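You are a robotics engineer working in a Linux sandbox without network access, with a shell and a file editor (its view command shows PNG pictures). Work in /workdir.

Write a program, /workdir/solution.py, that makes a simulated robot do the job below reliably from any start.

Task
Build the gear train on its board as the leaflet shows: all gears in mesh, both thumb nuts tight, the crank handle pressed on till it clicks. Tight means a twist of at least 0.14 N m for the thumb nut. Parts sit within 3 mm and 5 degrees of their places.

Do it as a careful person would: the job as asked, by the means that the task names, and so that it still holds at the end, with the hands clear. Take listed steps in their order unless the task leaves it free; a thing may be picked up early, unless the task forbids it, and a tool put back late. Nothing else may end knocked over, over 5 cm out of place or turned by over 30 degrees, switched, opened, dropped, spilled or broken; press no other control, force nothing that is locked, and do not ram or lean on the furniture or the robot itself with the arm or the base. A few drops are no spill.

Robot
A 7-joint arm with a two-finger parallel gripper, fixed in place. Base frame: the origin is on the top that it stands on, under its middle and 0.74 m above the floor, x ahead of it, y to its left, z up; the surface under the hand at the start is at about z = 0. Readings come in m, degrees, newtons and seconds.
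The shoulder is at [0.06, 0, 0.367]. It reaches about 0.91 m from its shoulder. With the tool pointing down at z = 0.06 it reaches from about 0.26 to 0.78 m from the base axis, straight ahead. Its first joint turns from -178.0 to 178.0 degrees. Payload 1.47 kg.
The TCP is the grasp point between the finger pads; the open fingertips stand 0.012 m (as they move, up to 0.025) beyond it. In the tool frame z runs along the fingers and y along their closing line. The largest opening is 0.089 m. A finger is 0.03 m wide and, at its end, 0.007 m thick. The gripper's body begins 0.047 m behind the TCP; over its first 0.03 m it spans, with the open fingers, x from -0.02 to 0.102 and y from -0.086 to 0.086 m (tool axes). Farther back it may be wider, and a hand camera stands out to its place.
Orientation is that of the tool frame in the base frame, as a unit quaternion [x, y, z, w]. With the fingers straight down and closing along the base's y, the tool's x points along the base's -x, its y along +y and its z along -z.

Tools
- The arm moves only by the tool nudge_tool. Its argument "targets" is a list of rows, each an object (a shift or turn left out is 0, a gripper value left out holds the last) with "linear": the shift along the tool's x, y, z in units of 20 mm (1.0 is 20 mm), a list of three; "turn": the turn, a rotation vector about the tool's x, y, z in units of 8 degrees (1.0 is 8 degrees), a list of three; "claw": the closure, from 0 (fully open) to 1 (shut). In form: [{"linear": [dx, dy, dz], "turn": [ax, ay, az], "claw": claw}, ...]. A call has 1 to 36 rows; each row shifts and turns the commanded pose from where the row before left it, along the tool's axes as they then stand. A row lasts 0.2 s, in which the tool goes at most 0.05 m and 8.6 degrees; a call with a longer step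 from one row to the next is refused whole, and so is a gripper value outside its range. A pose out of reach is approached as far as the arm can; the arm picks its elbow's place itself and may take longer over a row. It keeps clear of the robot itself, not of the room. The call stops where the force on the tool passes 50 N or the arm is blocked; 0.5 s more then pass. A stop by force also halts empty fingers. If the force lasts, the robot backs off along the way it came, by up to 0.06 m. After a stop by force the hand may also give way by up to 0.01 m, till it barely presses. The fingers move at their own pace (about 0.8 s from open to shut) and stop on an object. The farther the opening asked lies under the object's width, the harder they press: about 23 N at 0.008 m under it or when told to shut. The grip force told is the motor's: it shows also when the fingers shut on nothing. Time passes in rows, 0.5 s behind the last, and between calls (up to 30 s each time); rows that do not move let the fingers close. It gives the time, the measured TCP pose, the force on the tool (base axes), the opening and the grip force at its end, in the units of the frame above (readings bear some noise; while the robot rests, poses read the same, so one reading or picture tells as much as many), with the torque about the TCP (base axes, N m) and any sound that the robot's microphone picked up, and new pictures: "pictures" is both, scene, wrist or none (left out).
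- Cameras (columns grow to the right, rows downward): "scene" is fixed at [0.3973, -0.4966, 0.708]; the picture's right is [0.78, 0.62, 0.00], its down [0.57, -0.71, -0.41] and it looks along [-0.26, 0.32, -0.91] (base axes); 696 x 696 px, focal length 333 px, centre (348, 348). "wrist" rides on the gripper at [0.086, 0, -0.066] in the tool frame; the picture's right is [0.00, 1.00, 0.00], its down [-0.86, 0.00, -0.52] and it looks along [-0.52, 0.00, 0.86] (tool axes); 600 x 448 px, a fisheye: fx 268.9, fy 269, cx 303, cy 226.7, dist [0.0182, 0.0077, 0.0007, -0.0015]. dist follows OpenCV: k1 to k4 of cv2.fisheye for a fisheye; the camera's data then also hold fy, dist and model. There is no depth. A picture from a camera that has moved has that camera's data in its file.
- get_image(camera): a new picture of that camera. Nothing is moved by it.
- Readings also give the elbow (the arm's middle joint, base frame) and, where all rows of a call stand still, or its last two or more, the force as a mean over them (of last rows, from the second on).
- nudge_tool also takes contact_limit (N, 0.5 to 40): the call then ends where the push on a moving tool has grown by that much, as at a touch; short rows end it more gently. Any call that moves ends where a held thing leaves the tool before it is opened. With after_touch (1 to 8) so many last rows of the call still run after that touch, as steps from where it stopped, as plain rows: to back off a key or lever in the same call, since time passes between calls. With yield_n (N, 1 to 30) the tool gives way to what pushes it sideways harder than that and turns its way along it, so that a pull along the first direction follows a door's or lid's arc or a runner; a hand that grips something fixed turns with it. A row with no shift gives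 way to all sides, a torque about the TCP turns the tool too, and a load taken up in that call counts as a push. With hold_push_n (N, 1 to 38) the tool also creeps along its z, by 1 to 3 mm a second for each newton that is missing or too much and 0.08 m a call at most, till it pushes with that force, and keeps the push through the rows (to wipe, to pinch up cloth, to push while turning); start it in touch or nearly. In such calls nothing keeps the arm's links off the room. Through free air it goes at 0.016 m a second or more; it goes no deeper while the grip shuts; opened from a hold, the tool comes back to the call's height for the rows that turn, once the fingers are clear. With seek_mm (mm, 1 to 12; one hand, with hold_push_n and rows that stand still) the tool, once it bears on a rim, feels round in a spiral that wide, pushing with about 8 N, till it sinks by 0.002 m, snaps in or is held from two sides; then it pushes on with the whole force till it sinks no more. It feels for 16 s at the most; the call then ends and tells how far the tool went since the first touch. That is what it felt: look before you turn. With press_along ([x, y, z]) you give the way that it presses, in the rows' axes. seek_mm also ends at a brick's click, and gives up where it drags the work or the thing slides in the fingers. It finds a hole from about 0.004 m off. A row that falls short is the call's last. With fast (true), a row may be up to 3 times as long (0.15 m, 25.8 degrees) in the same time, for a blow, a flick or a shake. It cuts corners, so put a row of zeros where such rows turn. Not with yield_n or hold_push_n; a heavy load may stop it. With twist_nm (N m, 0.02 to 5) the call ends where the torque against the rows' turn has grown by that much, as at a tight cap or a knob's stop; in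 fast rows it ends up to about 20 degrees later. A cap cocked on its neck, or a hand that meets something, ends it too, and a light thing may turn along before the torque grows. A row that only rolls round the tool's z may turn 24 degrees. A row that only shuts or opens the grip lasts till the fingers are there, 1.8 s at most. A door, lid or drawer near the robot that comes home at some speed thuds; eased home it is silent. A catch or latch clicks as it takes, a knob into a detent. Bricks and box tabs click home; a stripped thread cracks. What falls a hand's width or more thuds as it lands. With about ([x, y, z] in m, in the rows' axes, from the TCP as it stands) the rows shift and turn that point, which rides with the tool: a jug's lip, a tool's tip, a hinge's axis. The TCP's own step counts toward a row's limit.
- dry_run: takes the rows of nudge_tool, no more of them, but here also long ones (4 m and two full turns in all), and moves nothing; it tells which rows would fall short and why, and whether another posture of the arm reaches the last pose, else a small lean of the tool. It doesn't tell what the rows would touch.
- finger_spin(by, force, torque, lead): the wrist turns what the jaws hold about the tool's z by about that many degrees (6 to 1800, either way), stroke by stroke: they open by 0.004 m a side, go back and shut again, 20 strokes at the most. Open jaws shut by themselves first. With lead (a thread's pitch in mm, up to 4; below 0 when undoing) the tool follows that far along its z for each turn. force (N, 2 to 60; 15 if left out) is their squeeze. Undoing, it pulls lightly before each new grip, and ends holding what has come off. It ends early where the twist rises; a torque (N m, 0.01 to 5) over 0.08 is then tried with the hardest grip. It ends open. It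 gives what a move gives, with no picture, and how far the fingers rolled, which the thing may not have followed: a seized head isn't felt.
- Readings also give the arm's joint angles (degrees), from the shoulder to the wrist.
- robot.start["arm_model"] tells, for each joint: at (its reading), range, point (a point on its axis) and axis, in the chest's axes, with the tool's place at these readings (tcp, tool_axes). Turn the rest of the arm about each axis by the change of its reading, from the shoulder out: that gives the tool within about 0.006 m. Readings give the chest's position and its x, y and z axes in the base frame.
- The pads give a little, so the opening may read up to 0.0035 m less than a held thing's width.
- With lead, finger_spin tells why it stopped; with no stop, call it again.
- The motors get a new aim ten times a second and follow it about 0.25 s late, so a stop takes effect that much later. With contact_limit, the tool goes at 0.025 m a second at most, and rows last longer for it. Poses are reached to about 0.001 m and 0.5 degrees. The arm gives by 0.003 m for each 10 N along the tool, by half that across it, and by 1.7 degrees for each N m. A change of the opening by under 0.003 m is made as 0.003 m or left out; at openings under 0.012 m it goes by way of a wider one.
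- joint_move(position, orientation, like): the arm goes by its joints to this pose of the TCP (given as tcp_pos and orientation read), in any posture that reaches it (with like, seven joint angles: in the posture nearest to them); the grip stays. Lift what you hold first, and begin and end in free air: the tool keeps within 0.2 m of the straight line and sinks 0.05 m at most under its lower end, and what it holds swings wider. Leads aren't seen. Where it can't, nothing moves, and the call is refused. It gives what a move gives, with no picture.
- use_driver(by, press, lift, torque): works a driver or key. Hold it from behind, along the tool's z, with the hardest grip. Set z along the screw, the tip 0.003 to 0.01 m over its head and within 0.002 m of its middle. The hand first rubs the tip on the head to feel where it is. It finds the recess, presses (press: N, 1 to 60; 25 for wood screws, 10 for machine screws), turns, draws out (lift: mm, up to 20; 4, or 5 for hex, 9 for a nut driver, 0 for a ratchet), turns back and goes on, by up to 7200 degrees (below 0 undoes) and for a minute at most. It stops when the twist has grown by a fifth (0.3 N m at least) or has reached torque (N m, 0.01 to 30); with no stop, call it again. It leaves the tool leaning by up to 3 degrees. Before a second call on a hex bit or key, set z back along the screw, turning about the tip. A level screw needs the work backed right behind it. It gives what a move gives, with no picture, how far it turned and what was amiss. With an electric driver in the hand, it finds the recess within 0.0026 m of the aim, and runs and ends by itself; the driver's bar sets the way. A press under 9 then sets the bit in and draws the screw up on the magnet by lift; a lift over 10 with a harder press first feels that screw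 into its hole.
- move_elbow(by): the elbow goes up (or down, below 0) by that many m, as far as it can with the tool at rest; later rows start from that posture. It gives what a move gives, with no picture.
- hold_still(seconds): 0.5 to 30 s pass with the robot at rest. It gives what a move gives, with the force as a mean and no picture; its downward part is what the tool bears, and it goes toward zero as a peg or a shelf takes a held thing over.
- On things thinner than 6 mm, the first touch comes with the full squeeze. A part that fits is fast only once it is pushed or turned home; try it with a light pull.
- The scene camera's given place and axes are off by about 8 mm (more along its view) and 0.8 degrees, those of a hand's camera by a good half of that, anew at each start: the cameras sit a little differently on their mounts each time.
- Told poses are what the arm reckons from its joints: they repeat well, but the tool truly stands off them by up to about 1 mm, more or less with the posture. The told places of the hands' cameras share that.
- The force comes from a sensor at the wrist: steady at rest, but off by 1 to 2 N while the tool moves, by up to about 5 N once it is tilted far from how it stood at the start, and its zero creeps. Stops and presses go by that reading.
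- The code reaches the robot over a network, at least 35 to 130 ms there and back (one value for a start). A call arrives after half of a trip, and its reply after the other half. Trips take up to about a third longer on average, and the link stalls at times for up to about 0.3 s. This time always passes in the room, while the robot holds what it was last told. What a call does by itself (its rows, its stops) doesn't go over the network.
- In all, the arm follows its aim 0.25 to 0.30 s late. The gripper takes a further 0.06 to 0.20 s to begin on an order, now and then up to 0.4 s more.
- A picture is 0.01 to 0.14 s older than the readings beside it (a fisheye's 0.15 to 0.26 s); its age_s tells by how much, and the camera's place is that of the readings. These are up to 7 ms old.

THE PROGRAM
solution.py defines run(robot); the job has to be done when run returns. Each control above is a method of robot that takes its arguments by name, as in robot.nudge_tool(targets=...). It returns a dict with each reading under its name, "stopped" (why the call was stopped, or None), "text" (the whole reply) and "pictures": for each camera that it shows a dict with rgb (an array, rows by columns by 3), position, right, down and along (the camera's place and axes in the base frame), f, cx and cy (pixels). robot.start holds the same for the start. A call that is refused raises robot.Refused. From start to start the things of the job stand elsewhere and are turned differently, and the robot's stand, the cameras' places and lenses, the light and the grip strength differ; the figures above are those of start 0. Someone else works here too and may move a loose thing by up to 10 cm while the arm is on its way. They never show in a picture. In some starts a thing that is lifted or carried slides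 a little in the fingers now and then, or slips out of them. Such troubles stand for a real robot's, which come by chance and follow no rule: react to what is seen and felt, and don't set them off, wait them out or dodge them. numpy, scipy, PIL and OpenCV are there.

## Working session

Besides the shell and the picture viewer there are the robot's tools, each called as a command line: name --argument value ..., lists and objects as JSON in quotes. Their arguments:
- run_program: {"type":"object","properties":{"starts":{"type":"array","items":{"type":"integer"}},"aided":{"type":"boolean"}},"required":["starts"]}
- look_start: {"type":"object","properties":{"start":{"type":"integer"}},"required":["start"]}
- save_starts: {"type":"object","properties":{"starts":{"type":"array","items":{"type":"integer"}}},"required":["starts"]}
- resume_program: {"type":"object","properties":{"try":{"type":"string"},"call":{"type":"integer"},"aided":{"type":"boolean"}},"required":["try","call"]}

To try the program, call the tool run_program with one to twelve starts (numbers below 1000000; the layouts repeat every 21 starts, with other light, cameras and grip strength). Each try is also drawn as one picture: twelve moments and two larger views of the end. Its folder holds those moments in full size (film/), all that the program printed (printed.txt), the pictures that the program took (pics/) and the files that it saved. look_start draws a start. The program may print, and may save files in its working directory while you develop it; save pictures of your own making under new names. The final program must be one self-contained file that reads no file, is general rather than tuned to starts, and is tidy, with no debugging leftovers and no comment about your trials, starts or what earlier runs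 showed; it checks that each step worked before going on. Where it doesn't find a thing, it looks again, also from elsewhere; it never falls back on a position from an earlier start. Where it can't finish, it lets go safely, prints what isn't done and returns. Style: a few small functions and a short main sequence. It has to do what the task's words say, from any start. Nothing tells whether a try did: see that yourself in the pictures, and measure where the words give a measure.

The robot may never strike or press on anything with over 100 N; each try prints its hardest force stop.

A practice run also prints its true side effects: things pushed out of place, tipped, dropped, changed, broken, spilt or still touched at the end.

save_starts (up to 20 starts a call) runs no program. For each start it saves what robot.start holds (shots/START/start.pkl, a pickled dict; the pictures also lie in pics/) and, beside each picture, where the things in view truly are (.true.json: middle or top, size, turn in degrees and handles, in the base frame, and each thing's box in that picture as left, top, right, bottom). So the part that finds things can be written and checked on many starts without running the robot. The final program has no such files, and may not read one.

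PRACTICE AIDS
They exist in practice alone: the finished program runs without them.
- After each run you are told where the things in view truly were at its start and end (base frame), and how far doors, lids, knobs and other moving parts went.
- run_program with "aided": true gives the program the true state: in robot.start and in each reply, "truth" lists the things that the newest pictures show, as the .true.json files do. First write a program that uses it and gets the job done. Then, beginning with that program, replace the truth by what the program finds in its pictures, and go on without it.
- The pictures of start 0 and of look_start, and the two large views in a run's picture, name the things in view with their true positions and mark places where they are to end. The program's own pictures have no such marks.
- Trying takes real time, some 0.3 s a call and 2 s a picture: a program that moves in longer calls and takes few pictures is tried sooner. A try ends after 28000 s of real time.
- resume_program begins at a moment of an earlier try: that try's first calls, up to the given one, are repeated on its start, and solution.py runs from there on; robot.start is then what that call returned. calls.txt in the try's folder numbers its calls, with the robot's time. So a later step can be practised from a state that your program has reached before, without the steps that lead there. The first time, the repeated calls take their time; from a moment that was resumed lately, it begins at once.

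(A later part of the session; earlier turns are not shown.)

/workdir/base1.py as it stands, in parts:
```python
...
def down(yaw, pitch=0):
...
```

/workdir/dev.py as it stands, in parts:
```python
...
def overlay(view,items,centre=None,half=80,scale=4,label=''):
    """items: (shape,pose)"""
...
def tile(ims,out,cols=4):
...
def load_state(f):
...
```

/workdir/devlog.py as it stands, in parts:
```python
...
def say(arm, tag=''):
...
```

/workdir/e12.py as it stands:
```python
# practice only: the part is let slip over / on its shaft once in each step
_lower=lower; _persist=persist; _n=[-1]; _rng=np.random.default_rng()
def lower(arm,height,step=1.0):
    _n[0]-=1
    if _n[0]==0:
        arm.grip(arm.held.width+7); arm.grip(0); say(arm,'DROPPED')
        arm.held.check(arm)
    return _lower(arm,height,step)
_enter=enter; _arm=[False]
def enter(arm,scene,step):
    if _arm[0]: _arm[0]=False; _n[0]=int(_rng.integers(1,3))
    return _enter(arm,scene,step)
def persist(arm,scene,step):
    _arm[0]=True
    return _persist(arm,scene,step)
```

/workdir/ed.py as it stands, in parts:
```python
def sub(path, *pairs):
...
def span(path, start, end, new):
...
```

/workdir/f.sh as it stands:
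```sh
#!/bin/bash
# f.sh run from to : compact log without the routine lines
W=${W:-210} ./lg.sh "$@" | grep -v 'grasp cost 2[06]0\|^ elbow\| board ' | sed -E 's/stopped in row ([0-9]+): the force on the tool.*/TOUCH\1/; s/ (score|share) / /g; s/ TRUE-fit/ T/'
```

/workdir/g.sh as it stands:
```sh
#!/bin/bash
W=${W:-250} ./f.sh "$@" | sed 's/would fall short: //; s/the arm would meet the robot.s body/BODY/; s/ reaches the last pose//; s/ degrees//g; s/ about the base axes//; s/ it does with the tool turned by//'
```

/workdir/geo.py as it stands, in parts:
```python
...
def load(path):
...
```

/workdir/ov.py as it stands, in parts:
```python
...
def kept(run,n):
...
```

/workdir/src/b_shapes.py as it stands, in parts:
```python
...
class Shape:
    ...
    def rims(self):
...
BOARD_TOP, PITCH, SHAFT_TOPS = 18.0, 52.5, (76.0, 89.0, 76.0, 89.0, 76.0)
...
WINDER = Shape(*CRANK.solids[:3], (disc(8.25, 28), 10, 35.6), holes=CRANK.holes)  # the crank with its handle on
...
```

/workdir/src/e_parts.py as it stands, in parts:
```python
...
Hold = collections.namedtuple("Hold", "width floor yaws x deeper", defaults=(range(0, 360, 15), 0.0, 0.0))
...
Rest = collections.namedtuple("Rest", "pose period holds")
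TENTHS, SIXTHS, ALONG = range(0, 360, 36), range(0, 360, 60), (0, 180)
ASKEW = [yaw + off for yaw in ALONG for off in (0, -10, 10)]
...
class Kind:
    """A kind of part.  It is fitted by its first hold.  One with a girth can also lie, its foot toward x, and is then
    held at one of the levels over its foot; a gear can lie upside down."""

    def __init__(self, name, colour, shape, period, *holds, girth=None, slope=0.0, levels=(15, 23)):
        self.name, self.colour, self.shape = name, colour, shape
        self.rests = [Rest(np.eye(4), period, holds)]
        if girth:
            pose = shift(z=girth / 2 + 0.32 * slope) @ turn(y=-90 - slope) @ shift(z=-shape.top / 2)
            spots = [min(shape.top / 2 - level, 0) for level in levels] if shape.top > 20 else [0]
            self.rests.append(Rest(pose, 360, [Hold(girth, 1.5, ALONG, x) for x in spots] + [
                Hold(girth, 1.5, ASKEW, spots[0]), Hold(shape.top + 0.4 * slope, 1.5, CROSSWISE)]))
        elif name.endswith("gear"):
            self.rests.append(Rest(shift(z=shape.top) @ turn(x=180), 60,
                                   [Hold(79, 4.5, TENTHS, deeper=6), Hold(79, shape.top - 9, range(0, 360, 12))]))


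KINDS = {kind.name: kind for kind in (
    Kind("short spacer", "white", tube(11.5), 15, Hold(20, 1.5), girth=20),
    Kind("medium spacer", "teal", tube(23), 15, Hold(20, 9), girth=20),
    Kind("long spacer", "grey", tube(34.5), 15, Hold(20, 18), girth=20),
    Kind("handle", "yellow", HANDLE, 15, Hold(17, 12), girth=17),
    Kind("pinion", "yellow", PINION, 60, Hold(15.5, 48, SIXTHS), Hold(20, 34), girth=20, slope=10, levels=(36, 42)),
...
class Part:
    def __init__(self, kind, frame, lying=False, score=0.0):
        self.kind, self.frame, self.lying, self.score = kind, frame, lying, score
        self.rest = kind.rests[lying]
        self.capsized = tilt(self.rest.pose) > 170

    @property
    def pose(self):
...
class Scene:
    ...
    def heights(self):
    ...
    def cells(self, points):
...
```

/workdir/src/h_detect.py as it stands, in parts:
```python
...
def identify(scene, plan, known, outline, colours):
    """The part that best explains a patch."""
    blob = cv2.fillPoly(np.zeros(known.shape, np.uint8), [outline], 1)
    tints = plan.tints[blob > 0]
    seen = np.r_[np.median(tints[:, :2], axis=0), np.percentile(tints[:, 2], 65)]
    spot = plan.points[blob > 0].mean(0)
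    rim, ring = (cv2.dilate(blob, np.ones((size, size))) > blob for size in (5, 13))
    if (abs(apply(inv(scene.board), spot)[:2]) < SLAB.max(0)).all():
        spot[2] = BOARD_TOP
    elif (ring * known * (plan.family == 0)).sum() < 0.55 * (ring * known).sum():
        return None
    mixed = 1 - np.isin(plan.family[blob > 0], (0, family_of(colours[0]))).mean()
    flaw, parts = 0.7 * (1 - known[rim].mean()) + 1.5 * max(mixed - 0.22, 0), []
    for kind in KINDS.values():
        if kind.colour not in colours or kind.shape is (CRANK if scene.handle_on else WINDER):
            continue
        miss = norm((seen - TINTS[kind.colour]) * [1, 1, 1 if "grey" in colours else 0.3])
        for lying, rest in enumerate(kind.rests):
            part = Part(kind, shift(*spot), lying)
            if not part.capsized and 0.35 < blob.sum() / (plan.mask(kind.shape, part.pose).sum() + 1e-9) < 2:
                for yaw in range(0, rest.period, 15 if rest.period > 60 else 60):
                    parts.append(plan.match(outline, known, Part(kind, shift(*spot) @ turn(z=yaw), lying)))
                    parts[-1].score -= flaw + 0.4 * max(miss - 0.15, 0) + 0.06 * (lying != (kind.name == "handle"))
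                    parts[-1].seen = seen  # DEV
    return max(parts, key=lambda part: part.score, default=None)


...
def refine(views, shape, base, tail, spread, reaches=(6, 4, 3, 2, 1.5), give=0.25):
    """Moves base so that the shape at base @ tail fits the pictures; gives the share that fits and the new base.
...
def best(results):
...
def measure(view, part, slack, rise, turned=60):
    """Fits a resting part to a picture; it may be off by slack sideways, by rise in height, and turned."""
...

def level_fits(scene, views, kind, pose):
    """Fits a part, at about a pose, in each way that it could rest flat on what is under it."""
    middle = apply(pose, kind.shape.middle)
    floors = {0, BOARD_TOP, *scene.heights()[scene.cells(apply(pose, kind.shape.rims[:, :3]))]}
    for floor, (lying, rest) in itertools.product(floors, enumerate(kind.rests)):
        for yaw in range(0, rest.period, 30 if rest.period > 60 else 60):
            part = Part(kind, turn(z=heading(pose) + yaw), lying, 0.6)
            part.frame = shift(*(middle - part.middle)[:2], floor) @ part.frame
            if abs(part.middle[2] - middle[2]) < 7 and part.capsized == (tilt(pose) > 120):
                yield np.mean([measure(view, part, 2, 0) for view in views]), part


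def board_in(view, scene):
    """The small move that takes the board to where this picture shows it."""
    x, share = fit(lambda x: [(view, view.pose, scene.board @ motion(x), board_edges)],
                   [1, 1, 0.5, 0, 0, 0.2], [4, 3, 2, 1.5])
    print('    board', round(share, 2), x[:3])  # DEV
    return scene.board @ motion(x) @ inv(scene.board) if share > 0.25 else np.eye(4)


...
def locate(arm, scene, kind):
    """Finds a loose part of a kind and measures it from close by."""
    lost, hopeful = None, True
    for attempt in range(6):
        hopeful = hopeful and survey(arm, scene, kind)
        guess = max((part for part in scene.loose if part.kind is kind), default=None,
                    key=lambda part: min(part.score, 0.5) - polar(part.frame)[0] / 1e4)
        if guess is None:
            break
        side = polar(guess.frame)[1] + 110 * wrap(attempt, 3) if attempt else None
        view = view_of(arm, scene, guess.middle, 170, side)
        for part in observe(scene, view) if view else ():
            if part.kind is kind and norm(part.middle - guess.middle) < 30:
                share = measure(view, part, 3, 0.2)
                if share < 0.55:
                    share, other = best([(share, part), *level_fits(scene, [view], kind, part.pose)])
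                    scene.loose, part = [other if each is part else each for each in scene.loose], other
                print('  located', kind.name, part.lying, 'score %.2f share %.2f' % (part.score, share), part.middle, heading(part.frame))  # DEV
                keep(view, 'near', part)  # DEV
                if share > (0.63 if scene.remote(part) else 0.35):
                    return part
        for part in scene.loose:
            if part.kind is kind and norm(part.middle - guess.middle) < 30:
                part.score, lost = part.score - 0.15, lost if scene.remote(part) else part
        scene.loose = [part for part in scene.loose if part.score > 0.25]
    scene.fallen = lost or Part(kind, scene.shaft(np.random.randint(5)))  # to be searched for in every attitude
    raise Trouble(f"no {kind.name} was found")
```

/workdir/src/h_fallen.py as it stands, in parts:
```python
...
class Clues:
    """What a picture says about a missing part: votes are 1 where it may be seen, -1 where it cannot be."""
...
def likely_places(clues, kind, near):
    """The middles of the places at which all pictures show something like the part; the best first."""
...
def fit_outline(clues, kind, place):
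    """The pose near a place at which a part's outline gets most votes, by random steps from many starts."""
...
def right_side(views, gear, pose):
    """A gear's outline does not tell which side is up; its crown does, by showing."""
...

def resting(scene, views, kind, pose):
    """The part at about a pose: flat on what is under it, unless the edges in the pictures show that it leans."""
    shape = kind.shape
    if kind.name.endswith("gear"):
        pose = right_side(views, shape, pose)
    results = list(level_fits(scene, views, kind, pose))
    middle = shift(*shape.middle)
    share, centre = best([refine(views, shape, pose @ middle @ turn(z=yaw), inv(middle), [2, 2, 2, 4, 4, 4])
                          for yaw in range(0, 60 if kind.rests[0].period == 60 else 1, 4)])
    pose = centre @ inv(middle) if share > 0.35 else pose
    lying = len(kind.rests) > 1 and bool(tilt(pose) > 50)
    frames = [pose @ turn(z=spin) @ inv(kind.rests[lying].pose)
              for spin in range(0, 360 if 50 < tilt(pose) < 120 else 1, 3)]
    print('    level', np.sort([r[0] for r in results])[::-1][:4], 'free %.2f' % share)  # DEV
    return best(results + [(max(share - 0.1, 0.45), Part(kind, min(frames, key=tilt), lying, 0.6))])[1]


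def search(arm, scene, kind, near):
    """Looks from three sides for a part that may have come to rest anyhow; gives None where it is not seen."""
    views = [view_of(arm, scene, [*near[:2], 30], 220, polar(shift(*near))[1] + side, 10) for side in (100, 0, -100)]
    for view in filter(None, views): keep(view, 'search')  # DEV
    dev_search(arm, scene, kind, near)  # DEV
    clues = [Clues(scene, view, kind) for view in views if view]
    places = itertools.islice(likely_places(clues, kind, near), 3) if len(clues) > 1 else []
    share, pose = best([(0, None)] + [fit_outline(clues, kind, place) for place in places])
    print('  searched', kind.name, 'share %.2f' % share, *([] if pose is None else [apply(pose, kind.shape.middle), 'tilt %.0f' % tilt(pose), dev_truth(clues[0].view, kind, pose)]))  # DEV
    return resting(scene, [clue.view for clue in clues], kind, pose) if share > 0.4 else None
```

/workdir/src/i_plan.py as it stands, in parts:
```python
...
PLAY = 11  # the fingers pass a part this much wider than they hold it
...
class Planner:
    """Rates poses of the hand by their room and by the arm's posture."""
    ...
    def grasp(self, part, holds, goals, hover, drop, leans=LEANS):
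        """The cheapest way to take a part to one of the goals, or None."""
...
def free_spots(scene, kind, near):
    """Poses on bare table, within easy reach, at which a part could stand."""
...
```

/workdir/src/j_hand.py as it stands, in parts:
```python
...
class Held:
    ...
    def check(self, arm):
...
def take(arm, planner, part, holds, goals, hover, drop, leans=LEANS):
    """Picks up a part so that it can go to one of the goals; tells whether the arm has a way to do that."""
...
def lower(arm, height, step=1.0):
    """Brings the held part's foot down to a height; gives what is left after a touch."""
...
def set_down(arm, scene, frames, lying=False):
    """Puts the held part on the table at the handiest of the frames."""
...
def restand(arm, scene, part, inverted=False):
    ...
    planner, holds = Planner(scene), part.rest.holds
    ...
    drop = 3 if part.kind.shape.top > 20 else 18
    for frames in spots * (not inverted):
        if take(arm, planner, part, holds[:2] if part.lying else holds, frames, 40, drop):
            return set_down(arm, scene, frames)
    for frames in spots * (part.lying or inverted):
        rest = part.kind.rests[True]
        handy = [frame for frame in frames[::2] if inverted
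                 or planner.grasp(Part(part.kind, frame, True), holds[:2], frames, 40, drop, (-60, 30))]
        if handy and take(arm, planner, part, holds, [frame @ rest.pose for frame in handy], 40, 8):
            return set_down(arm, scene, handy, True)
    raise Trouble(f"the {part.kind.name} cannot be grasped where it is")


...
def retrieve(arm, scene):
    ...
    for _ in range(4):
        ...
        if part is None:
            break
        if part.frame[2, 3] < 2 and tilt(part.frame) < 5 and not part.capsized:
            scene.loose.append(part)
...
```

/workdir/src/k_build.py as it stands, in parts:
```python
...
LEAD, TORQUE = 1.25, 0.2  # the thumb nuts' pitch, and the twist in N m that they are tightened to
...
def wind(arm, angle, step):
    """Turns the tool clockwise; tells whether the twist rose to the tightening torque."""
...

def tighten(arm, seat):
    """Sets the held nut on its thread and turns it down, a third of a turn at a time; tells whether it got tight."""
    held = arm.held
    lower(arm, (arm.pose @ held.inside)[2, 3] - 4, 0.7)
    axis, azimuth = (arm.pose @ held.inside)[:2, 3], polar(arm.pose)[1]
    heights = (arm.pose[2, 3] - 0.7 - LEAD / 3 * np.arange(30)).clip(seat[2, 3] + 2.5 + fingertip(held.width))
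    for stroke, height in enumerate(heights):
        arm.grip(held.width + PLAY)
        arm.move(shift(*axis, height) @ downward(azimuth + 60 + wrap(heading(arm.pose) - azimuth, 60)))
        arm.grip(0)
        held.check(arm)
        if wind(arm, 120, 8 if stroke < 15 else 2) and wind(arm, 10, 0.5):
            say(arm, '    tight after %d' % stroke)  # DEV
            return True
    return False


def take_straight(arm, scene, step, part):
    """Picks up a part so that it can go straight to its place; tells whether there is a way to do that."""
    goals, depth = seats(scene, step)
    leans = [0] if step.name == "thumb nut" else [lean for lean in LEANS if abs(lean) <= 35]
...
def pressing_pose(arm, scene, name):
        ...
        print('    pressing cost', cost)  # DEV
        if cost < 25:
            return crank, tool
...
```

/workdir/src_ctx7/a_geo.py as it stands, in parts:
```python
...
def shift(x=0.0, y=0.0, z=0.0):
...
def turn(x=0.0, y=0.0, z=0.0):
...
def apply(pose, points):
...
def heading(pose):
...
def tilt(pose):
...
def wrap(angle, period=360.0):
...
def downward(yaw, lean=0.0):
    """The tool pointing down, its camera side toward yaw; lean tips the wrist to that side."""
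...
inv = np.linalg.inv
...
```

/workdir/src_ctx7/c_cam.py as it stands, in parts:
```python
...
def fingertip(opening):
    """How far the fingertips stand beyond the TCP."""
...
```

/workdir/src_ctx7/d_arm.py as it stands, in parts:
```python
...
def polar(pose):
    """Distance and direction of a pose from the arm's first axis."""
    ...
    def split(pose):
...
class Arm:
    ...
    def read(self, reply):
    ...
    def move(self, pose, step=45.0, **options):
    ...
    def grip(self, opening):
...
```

```bash
cd /workdir && W=170 ./g.sh 034_start103 'STEP long spacer 4 0' 'STEP pinion 0 0' | sed -E 's/ q \[.*\] *//; s/ F \[[^]]*\]//' | head -30; grep -h "tight after" runs/03[024]*/log.txt | awk '{print $3}' | sort -n | uniq -c; grep -h "tight after" runs/03[024]*/log.txt | sed -E 's/.*p \[([^]]*)\].*/\1/' | awk '{print $3}' | sort -n | awk '{a[NR]=$1} END{print a[1],a[int(NR/4)],a[int(NR/2)],a[int(3*NR/4)],a[NR]}'; n=$(grep -A1 "located long spacer 1" runs/034_start103/log.txt | grep -o 'x_[0-9]*' | cut -c3-); python ov.py 034_start103 $n
```

```text
STEP long spacer 4 0 t 194.5
 located long spacer 1 0.60 0.46 [207.92 -775.7 10.] -35.48091354215224 x_027_near
 grasp cost 73 (55, 45, 20)
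 gripped t 232.4 p [195.9 -766.7 29.6] w 19.5 24.1
 lowered to -0.3, left -0.8 t 243.3 p [59.6 -539.8 31.] w 19.5 24.3| 
 located long spacer 1 0.76 0.62 [60.96 -512.53 10.01] 91.9740217636348 x_028_near
 grasp cost 65 (35, 2, 20)
 gripped t 262.6 p [60.9 -526. 32.] w 20.0 24.5
 lowered to -0.3, left 0.7 t 272.9 p [71. -382.5 30.9] w 20.0 24.2| 
 located long spacer 0 0.79 0.69 [59.65 -401.83 17.13] 0.0 x_029_near
 grasp cost 1 (0, 0, 20)
 gripped t 292.1 p [60. -401.9 43.8] w 20.0 23.5
 in hand [0.63 0.55 0.57 0.57 0.51 0.55 0.56 0.3] [0.71 -1.03 0.18] [0.37 0.27 -0.09]  x_030_held
 lowered to 68.0, left -0.1 t 303.7 p [210.8 -356.5 111.9] w 20.0 23.9| 
 lowered to 25.0, left 0.2 t 307.9 p [210.3 -356.7 69.2] w 20.0 23.6| 
 lowered to 21.0, left 0.0 t 309.5 p [210.5 -356.6 65.] w 20.0 23.8| 
 inspected long spacer 0.48 [0.03 0.05 -0.3] yaw 120.0  x_031_seat
STEP pinion 0 0 t 317.8
     50 17
      2 18
104.7 110.7 111.1 111.5 112.8
```

View /workdir/v/a.png

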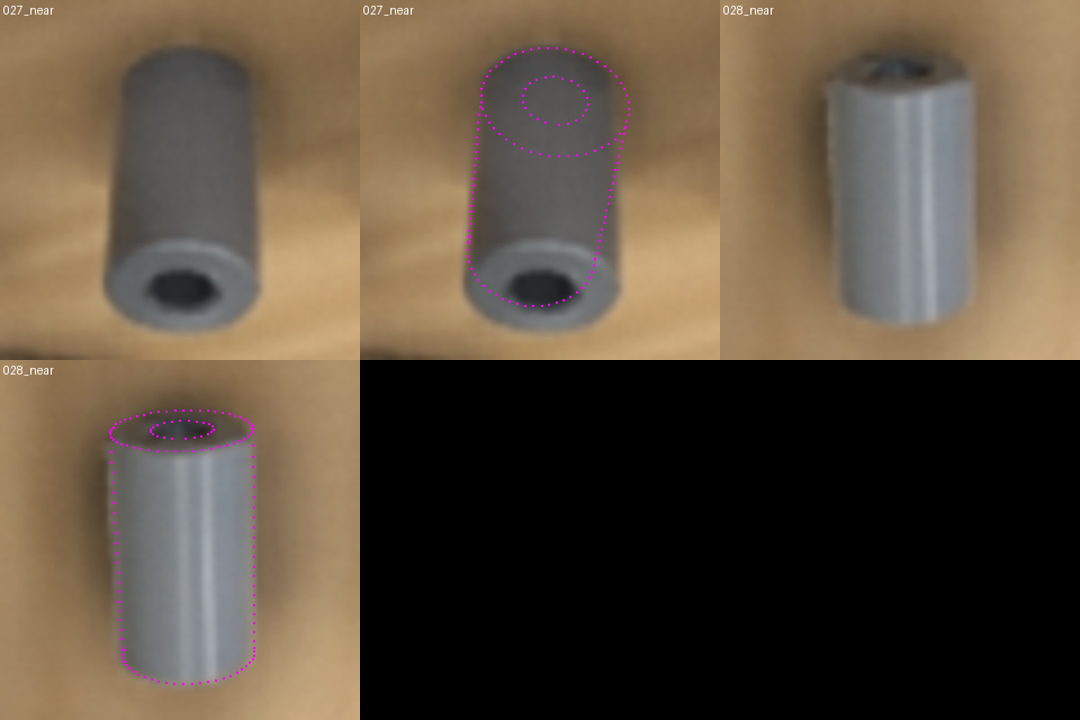

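```bash
cd /workdir && cat > /tmp/t3.py <<'EOF'
import sys; sys.path.insert(0,'/workdir')
from ed import *
span('h_detect.py','def level_fits(','def board_in(','''def level_fits(views, kind, pose, floors, slack):
    """Fits a part in each way that it could rest flat on one of the floors, within slack of a pose's height."""
    middle = apply(pose, kind.shape.middle)
    ray = middle - np.mean([view.pose[:3, 3] for view in views], 0)
    for floor, (lying, rest) in itertools.product(floors, enumerate(kind.rests)):
        for yaw in range(0, rest.period, 30 if rest.period > 60 else 60):
            part = Part(kind, shift(z=floor) @ turn(z=heading(pose) + yaw), lying, 0.6)
            rise = part.middle[2] - middle[2]
            part.frame = shift(*(middle + ray * rise / ray[2] - part.middle)) @ part.frame
            if abs(rise) < slack and part.capsized == (tilt(pose) > 120):
                yield np.mean([measure(view, part, 2, 0) for view in views]), part


''')
sub('h_detect.py',
"*level_fits(scene, [view], kind, part.pose)])","*level_fits([view], kind, part.pose, [floor], 20)])",
'''                share = measure(view, part, 3, 0.2)
''','''                floor, share = part.frame[2, 3], measure(view, part, 3, 0.2)
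''',
"if not part.capsized and 0.35 <","if part.plain and 0.35 <")
span('h_fallen.py','def resting(','def search(','''def resting(scene, views, kind, pose):
    """The part at about a pose: flat on what is under it, unless the edges in the pictures show that it leans."""
    shape, middle, period = kind.shape, shift(*kind.shape.middle), kind.rests[0].period
    if kind.name.endswith("gear"):
        pose = right_side(views, shape, pose)
    floors = {0, BOARD_TOP, *scene.heights()[scene.cells(apply(pose, shape.rims[:, :3]))]}
    results = list(level_fits(views, kind, pose, floors, 7))
    share, centre = best([refine(views, shape, pose @ middle @ turn(z=yaw), inv(middle), [2, 2, 2, 4, 4, 4])
                          for yaw in range(0, 60 if period == 60 else 1, 4)])
    pose = centre @ inv(middle) if share > 0.35 else pose
    leaning = [Part(kind, pose @ turn(z=spin) @ inv(rest.pose), lying, 0.6) for lying, rest in enumerate(kind.rests)
               for spin in range(0, 360 if period < 180 and 50 < tilt(rest.pose) < 120 else 1, 3)]
    print('    level', np.sort([r[0] for r in results])[::-1][:4], 'free %.2f' % share)  # DEV
    return best(results + [(max(share - 0.1, 0.45), min(leaning, key=lambda part: tilt(part.frame)))])[1]


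''')
sub('e_parts.py',
'''    held at one of the levels over its foot; a gear can lie upside down."""''',
'''    held at one of the levels over its foot; a gear can lie upside down, and the crank with its handle on either side."""'''.replace("and the crank with its handle on either side","and the finished crank on either side"),
'''range(0, 360, 12))]))

''','''range(0, 360, 12))]))
        elif shape is WINDER:
            self.rests += [Rest(shift(z=8.25) @ turn(y=-90) @ turn(z=side) @ shift(-28, 0, -18), 360,
                                [Hold(17, 1.5, ALONG, -11), Hold(17, 1.5, ASKEW, -13)]) for side in (-98.5, 98.5)]

''',
'''        self.capsized = tilt(self.rest.pose) > 170
''','''        self.capsized = tilt(self.rest.pose) > 170
        self.plain = not (self.capsized or (lying and kind.shape is WINDER))  # a single picture tells how it rests
''')
sub('j_hand.py',
'''        rest = part.kind.rests[True]
        handy = [frame for frame in frames[::2] if inverted
                 or planner.grasp(Part(part.kind, frame, True), holds[:2], frames, 40, drop, (-60, 30))]
        if handy and take(arm, planner, part, holds, [frame @ rest.pose for frame in handy], 40, 8):
            return set_down(arm, scene, handy, True)
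''','''        laid = [Part(part.kind, frame, part.lying or True) for frame in frames[::2]]
        laid = [each for each in laid if inverted or planner.grasp(each, holds[:2], frames, 40, drop, (-60, 30))]
        if laid and take(arm, planner, part, holds, [each.pose for each in laid], 40, 8):
            return set_down(arm, scene, [each.frame for each in laid], laid[0].lying)
''',
"and tilt(part.frame) < 5 and not part.capsized:","and tilt(part.frame) < 5 and part.plain:")
span('k_build.py','def tighten(','def take_straight(','''def tighten(arm, seat):
    """Sets the held nut on its thread and turns it down, a third of a turn at a time; tells whether it got tight."""
    held = arm.held
    lower(arm, (arm.pose @ held.inside)[2, 3] - 4, 0.7)
    axis, azimuth = (arm.pose @ held.inside)[:2, 3], polar(arm.pose)[1]
    for stroke in range(30):
        height = max(SHAFT_TOPS[1] - 2.2 - LEAD / 3 * stroke, seat[2, 3]) + 2.5 + fingertip(held.width)
        arm.grip(held.width + PLAY)
        arm.goal = arm.pose  # so that errors do not add up from stroke to stroke
        arm.move(shift(*axis, height) @ downward(azimuth + 60 + wrap(heading(arm.pose) - azimuth, 60)))
        arm.grip(0)
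        if stroke % 4 == 0: say(arm, '    stroke %d %.1f' % (stroke, height))  # DEV
        held.check(arm)
        if wind(arm, 120, 8 if stroke < 15 else 2) and wind(arm, 10, 0.5):
            say(arm, '    tight after %d' % stroke)  # DEV
            return True
    return False


''')
EOF
python /tmp/t3.py && python mkfinal.py | grep -v swell; cat > t12.py <<'EOF'
exec(open('/workdir/ov.py').read().split("if __name__")[0])
v=kept('034_start103',27); K=v.what[0]
print([(round(s,2),p.lying,p.middle.round()) for s,p in sorted(level_fits([v],K,v.what[1],[0],20),key=lambda r:-r[0])[:3]])
# toppled crank of run 35
s=pickle.load(open(sorted(glob.glob('runs/035_start25/search_*.pkl'))[4],'rb')); print(s['kind'],s['n'])
sc=load_state(sorted(glob.glob('runs/035_start25/search_*.pkl'))[4]); sc.handle_on=True
vs=[kept('035_start25',s['n']-i) for i in (2,1,0)]; K=KINDS[s['kind']]
cl=[Clues(sc,v,K) for v in vs]
sh,pose=best([(0,None)]+[fit_outline(cl,K,p) for p in itertools.islice(likely_places(cl,K,s['near']),3)])
p=resting(sc,[c.view for c in cl],K,pose); print(sh,p.lying,p.frame[:3,3],tilt(p.frame),heading(p.frame))
sc.loose.append(p); P=Planner(sc)
for frames in itertools.islice(free_spots(sc,K,p.middle),3):
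    print(frames[0][:2,3],bool(P.grasp(p,p.rest.holds[:2],frames,40,3)))
    laid=[Part(K,f,p.lying) for f in frames[::2]]
    import io,contextlib
    with contextlib.redirect_stdout(io.StringIO()): laid=[e for e in laid if P.grasp(e,p.rest.holds[:2],frames,40,3,(-60,30))]
    print(len(laid), laid and bool(P.grasp(p,p.rest.holds,[e.pose for e in laid],40,8)))
tile([overlay(v,[(K.shape,p.pose)],None,50,4) for v in vs],'v/a.png',3)
EOF
python t12.py
```

```text
1672 lines
[(np.float64(0.85), 0, array([ 201., -771.,   17.])), (np.float64(0.43), 1, array([ 208., -775.,   10.])), (np.float64(0.42), 1, array([ 208., -776.,   10.]))]
crank with handle 104
    board 0.81 [-1.68  0.21 -0.07]
    board 0.56 [-1.03  0.48  0.18]
    board 0.79 [-0.49  0.54  0.32]
    level [0.81 0.47 0.46 0.44] free 0.78
0.8505415199178794 1 [284.07 -58.74  18.  ] 8.537736462515939e-07 -96.85554418595254
    grasp cost 59 (45, 92, 17)
[489.45 164.85] True
    grasp cost 30 (0, 105, 17)
11 True
    grasp cost 59 (45, 92, 17)
[458.37 230.  ] True
    grasp cost 29 (0, 105, 17)
12 True
    grasp cost 59 (45, 92, 17)
[417.49 289.49] True
    grasp cost 29 (0, 105, 17)
11 True
```

View /workdir/v/a.png

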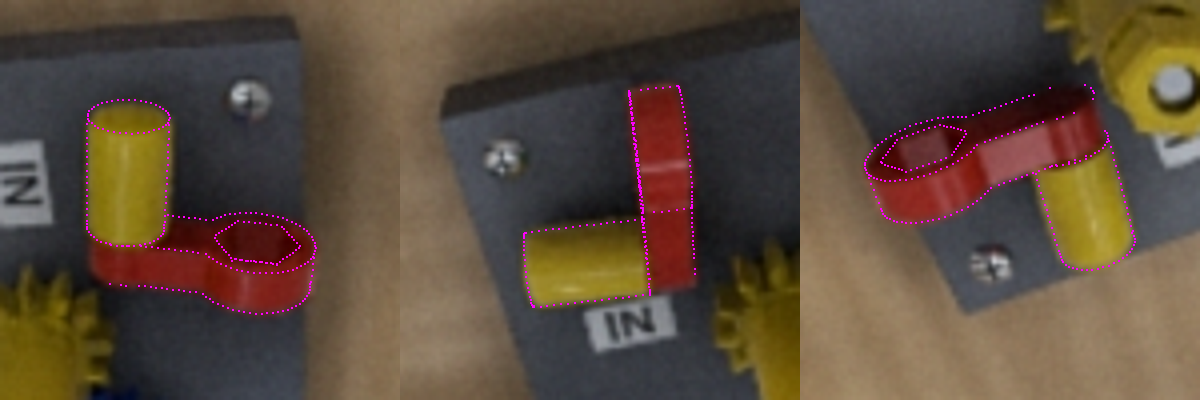

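```bash
cd /workdir && python - <<'EOF'
from ed import *
sub('j_hand.py',"for frames in spots * (not inverted):","for frames in [] if inverted else spots:",
"for frames in spots * (part.lying or inverted):","for frames in spots if part.lying or inverted else []:")
sub('k_build.py',"if cost < 25:","if cost < 25 and not crank.lying:")
EOF
sed -i 's/^    _arm\[0\]=True/    _arm[0]=STEPS.index(step)>=10/' e12.py; ./mk.sh devlog.py e12.py
```

```text
1788 solution.py
```

run_program --starts '[25,26,42,43]' --aided true

```text
start 25: the program ran to its end; ended at 1789 s after 935 calls; force stops 0; side effects: none; picture: runs/036_start25/film.png
truly, at the start (base frame, m): drive pinion middle [0.372, -0.066, 0.029], turned -37.0 degrees; double gear middle [0.463, 0.185, 0.011], turned 167.0 degrees; double gear middle [0.215, 0.096, 0.011], turned -50.0 degrees; double gear middle [0.169, 0.222, 0.011], turned -58.0 degrees; output gear middle [0.401, 0.032, 0.012], turned -130.0 degrees; short spacer middle [0.281, -0.398, 0.006], turned -172.0 degrees; short spacer middle [0.194, -0.53, 0.006], turned -98.0 degrees; medium spacer middle [0.403, -0.428, 0.012], turned -76.0 degrees; medium spacer middle [0.198, -0.667, 0.012], turned -79.0 degrees; long spacer middle [0.154, -0.265, 0.017], turned 5.0 degrees; bridge bar middle [0.406, -0.234, 0.005], turned -54.0 degrees; hand crank middle [0.007, -0.277, 0.011], turned -172.0 degrees; output pointer middle [0.222, -0.739, 0.005], turned -71.0 degrees; thumb nut middle [0.348, -0.46, 0.007], turned -26.0 degrees; thumb nut middle [0.413, -0.334, 0.007], turned 130.0 degrees; crank handle middle [0.212, -0.43, 0.009], turned -90.0 degrees
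truly, at the end (base frame, m): drive pinion middle [0.26, -0.095, 0.05], turned -31.0 degrees; double gear middle [0.26, -0.147, 0.032], turned 73.0 degrees; double gear middle [0.26, -0.2, 0.043], turned -173.0 degrees; double gear middle [0.26, -0.253, 0.055], turned -135.0 degrees; output gear middle [0.26, -0.305, 0.068], turned 150.0 degrees; medium spacer middle [0.26, -0.147, 0.055], turned -50.0 degrees; bridge bar middle [0.26, -0.2, 0.071], turned -90.0 degrees; hand crank middle [0.007, -0.277, 0.011], turned -172.0 degrees; output pointer middle [0.222, -0.739, 0.005], turned -71.0 degrees; thumb nut middle [0.108, -0.457, 0.007], turned -29.0 degrees; thumb nut middle [0.26, -0.147, 0.087], turned 28.0 degrees; crank handle middle [0.212, -0.43, 0.009], turned -90.0 degrees; gear train leaflet middle [0.577, -0.213, 0.133], turned -91.0 degrees
built 11 | Setback: the short spacer is no longer where it was | Setback: the thumb nut has slid in the fingers | Setback: the thumb nut is not in its place | Setback: the thumb nut does not go onto its shaft | Setback: the thumb nut does not go onto its shaft | Setback: the thumb nut does not go onto its shaft | Setback: the thumb nut does not go onto its shaft | Setback: the thumb nut does not go onto its shaft | Setback: the thumb nut does not go onto its shaft | Not done: thumb nut, thumb nut, handle, crank with handle, pointer

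start 26: the program ran to its end; ended at 2172 s after 1044 calls; force stops 5, the hardest at 52 N; side effects: none; picture: runs/036_start26/film.png
truly, at the start (base frame, m): drive pinion middle [0.364, -0.352, 0.029], turned -10.0 degrees; double gear middle [0.395, 0.059, 0.011], turned -169.0 degrees; double gear middle [0.381, -0.124, 0.011], turned -8.0 degrees; double gear middle [0.27, 0.157, 0.011], turned -30.0 degrees; output gear middle [0.381, -0.241, 0.012], turned -168.0 degrees; short spacer middle [0.303, -0.758, 0.006], turned -14.0 degrees; short spacer middle [0.322, -0.58, 0.006], turned 120.0 degrees; medium spacer middle [0.251, -0.761, 0.012], turned 90.0 degrees; medium spacer middle [0.342, -0.69, 0.012], turned -17.0 degrees; long spacer middle [0.424, -0.32, 0.017], turned -64.0 degrees; bridge bar middle [0.153, -0.312, 0.005], turned 75.0 degrees; hand crank middle [0.351, -0.477, 0.011], turned 86.0 degrees; output pointer middle [0.395, -0.585, 0.005], turned -28.0 degrees; thumb nut middle [0.301, -0.529, 0.007], turned 128.0 degrees; thumb nut middle [0.267, -0.655, 0.007], turned 170.0 degrees; crank handle middle [0.176, -0.558, 0.009], turned -107.0 degrees
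truly, at the end (base frame, m): drive pinion middle [0.26, -0.194, 0.05], turned 32.0 degrees; double gear middle [0.26, -0.247, 0.032], turned 130.0 degrees; double gear middle [0.26, -0.3, 0.043], turned -52.0 degrees; double gear middle [0.26, -0.352, 0.055], turned -135.0 degrees; output gear middle [0.26, -0.405, 0.068], turned 150.0 degrees; bridge bar middle [0.26, -0.3, 0.071], turned 90.0 degrees; hand crank middle [0.351, -0.477, 0.011], turned 86.0 degrees; output pointer middle [0.395, -0.585, 0.005], turned -28.0 degrees; thumb nut middle [0.26, -0.247, 0.085], turned -20.0 degrees; thumb nut middle [0.304, -0.151, 0.025], turned 26.0 degrees; crank handle middle [0.176, -0.558, 0.009], turned -107.0 degrees; gear train leaflet middle [0.578, -0.308, 0.133], turned -90.0 degrees
built 11 | Setback: the output gear is not in the fingers | Setback: the thumb nut has slid in the fingers | Setback: the thumb nut is not in its place | Setback: the thumb nut does not go onto its shaft | Setback: the thumb nut does not go onto its shaft | Setback: the thumb nut does not go onto its shaft | Setback: the thumb nut is not in its place | Setback: the thumb nut is no longer where it was | Setback: the thumb nut cannot be grasped where it is | Not done: thumb nut, thumb nut, handle, crank with handle, pointer

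start 42: the program ran to its end; ended at 1693 s after 896 calls; force stops 0; side effects: none; picture: runs/036_start42/film.png
truly, at the start (base frame, m): drive pinion middle [0.41, 0.07, 0.029], turned -125.0 degrees; double gear middle [0.378, 0.309, 0.011], turned -39.0 degrees; double gear middle [0.175, 0.114, 0.011], turned -62.0 degrees; double gear middle [0.212, 0.346, 0.011], turned -172.0 degrees; output gear middle [0.334, 0.17, 0.012], turned 109.0 degrees; short spacer middle [0.331, -0.346, 0.006], turned -13.0 degrees; short spacer middle [0.418, -0.234, 0.006], turned 90.0 degrees; medium spacer middle [0.326, -0.411, 0.012], turned -156.0 degrees; medium spacer middle [0.36, -0.562, 0.012], turned 124.0 degrees; long spacer middle [0.39, -0.516, 0.017], turned -134.0 degrees; bridge bar middle [0.397, -0.105, 0.005], turned -54.0 degrees; hand crank middle [0.161, -0.638, 0.011], turned -139.0 degrees; output pointer middle [0.408, -0.452, 0.005], turned 87.0 degrees; thumb nut middle [0.191, -0.358, 0.007], turned -17.0 degrees; thumb nut middle [0.344, -0.466, 0.007], turned 66.0 degrees; crank handle middle [0.374, -0.374, 0.009], turned -126.0 degrees
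truly, at the end (base frame, m): drive pinion middle [0.416, 0.22, 0.013], turned 109.0 degrees; double gear middle [0.26, -0.097, 0.032], turned -166.0 degrees; double gear middle [0.26, -0.15, 0.043], turned -55.0 degrees; double gear middle [0.26, -0.203, 0.055], turned 47.0 degrees; output gear middle [0.26, -0.256, 0.067], turned 29.0 degrees; medium spacer middle [0.26, -0.097, 0.055], turned 171.0 degrees; bridge bar middle [0.26, -0.15, 0.071], turned -90.0 degrees; hand crank middle [0.261, -0.03, 0.032], turned 101.0 degrees; output pointer middle [0.26, -0.267, 0.073], turned -90.0 degrees; thumb nut middle [0.26, -0.097, 0.084], turned 39.0 degrees; thumb nut middle [0.26, -0.203, 0.084], turned 97.0 degrees; crank handle middle [0.258, -0.013, 0.042], turned 44.0 degrees; gear train leaflet middle [0.572, -0.147, 0.133], turned -89.0 degrees
built 15 | Setback: the crank with handle is not in its place | Setback: the crank with handle is not in the fingers | Setback: the pointer is not in its place | Setback: the pointer cannot be grasped where it is

start 43: the program ran to its end; ended at 2384 s after 1205 calls; force stops 1, the hardest at 50 N; side effects: none; picture: runs/036_start43/film.png
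truly, at the start (base frame, m): drive pinion middle [0.436, 0.17, 0.029], turned 31.0 degrees; double gear middle [0.109, 0.474, 0.011], turned -3.0 degrees; double gear middle [0.333, 0.229, 0.011], turned -59.0 degrees; double gear middle [0.036, 0.344, 0.011], turned -43.0 degrees; output gear middle [0.165, 0.299, 0.012], turned -1.0 degrees; short spacer middle [0.414, 0.121, 0.006], turned -77.0 degrees; short spacer middle [0.469, 0.108, 0.006], turned 106.0 degrees; medium spacer middle [0.526, -0.378, 0.012], turned 138.0 degrees; medium spacer middle [0.641, -0.268, 0.012], turned 176.0 degrees; long spacer middle [0.504, -0.208, 0.017], turned 7.0 degrees; bridge bar middle [0.644, -0.035, 0.005], turned -39.0 degrees; hand crank middle [0.683, -0.151, 0.011], turned -78.0 degrees; output pointer middle [0.807, -0.256, 0.005], turned 79.0 degrees; thumb nut middle [0.536, 0.043, 0.007], turned -59.0 degrees; thumb nut middle [0.58, -0.168, 0.007], turned 144.0 degrees; crank handle middle [0.563, -0.062, 0.009], turned 139.0 degrees
truly, at the end (base frame, m): drive pinion middle [0.251, 0.117, 0.05], turned -10.0 degrees; double gear middle [0.288, 0.08, 0.032], turned -112.0 degrees; double gear middle [0.325, 0.042, 0.043], turned 143.0 degrees; double gear middle [0.362, 0.005, 0.055], turned -150.0 degrees; output gear middle [0.4, -0.032, 0.068], turned -45.0 degrees; medium spacer middle [0.288, 0.079, 0.055], turned -126.0 degrees; bridge bar middle [0.325, 0.042, 0.071], turned -45.0 degrees; hand crank middle [0.683, -0.151, 0.011], turned -78.0 degrees; output pointer middle [0.807, -0.256, 0.005], turned 79.0 degrees; thumb nut middle [0.288, 0.08, 0.084], turned -43.0 degrees; thumb nut middle [0.363, 0.005, 0.09], turned -105.0 degrees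; crank handle middle [0.563, -0.062, 0.009], turned 139.0 degrees; gear train leaflet middle [0.551, 0.268, 0.133], turned -45.0 degrees
built 12 | Setback: the red gear is not in its place | Setback: the thumb nut has slid in the fingers | Setback: the thumb nut is not in its place | Setback: no thumb nut was found | Setback: no thumb nut was found | Setback: no thumb nut was found | Setback: no thumb nut was found | Setback: no thumb nut was found | Setback: no thumb nut was found | Not done: thumb nut, handle, crank with handle, pointer
```

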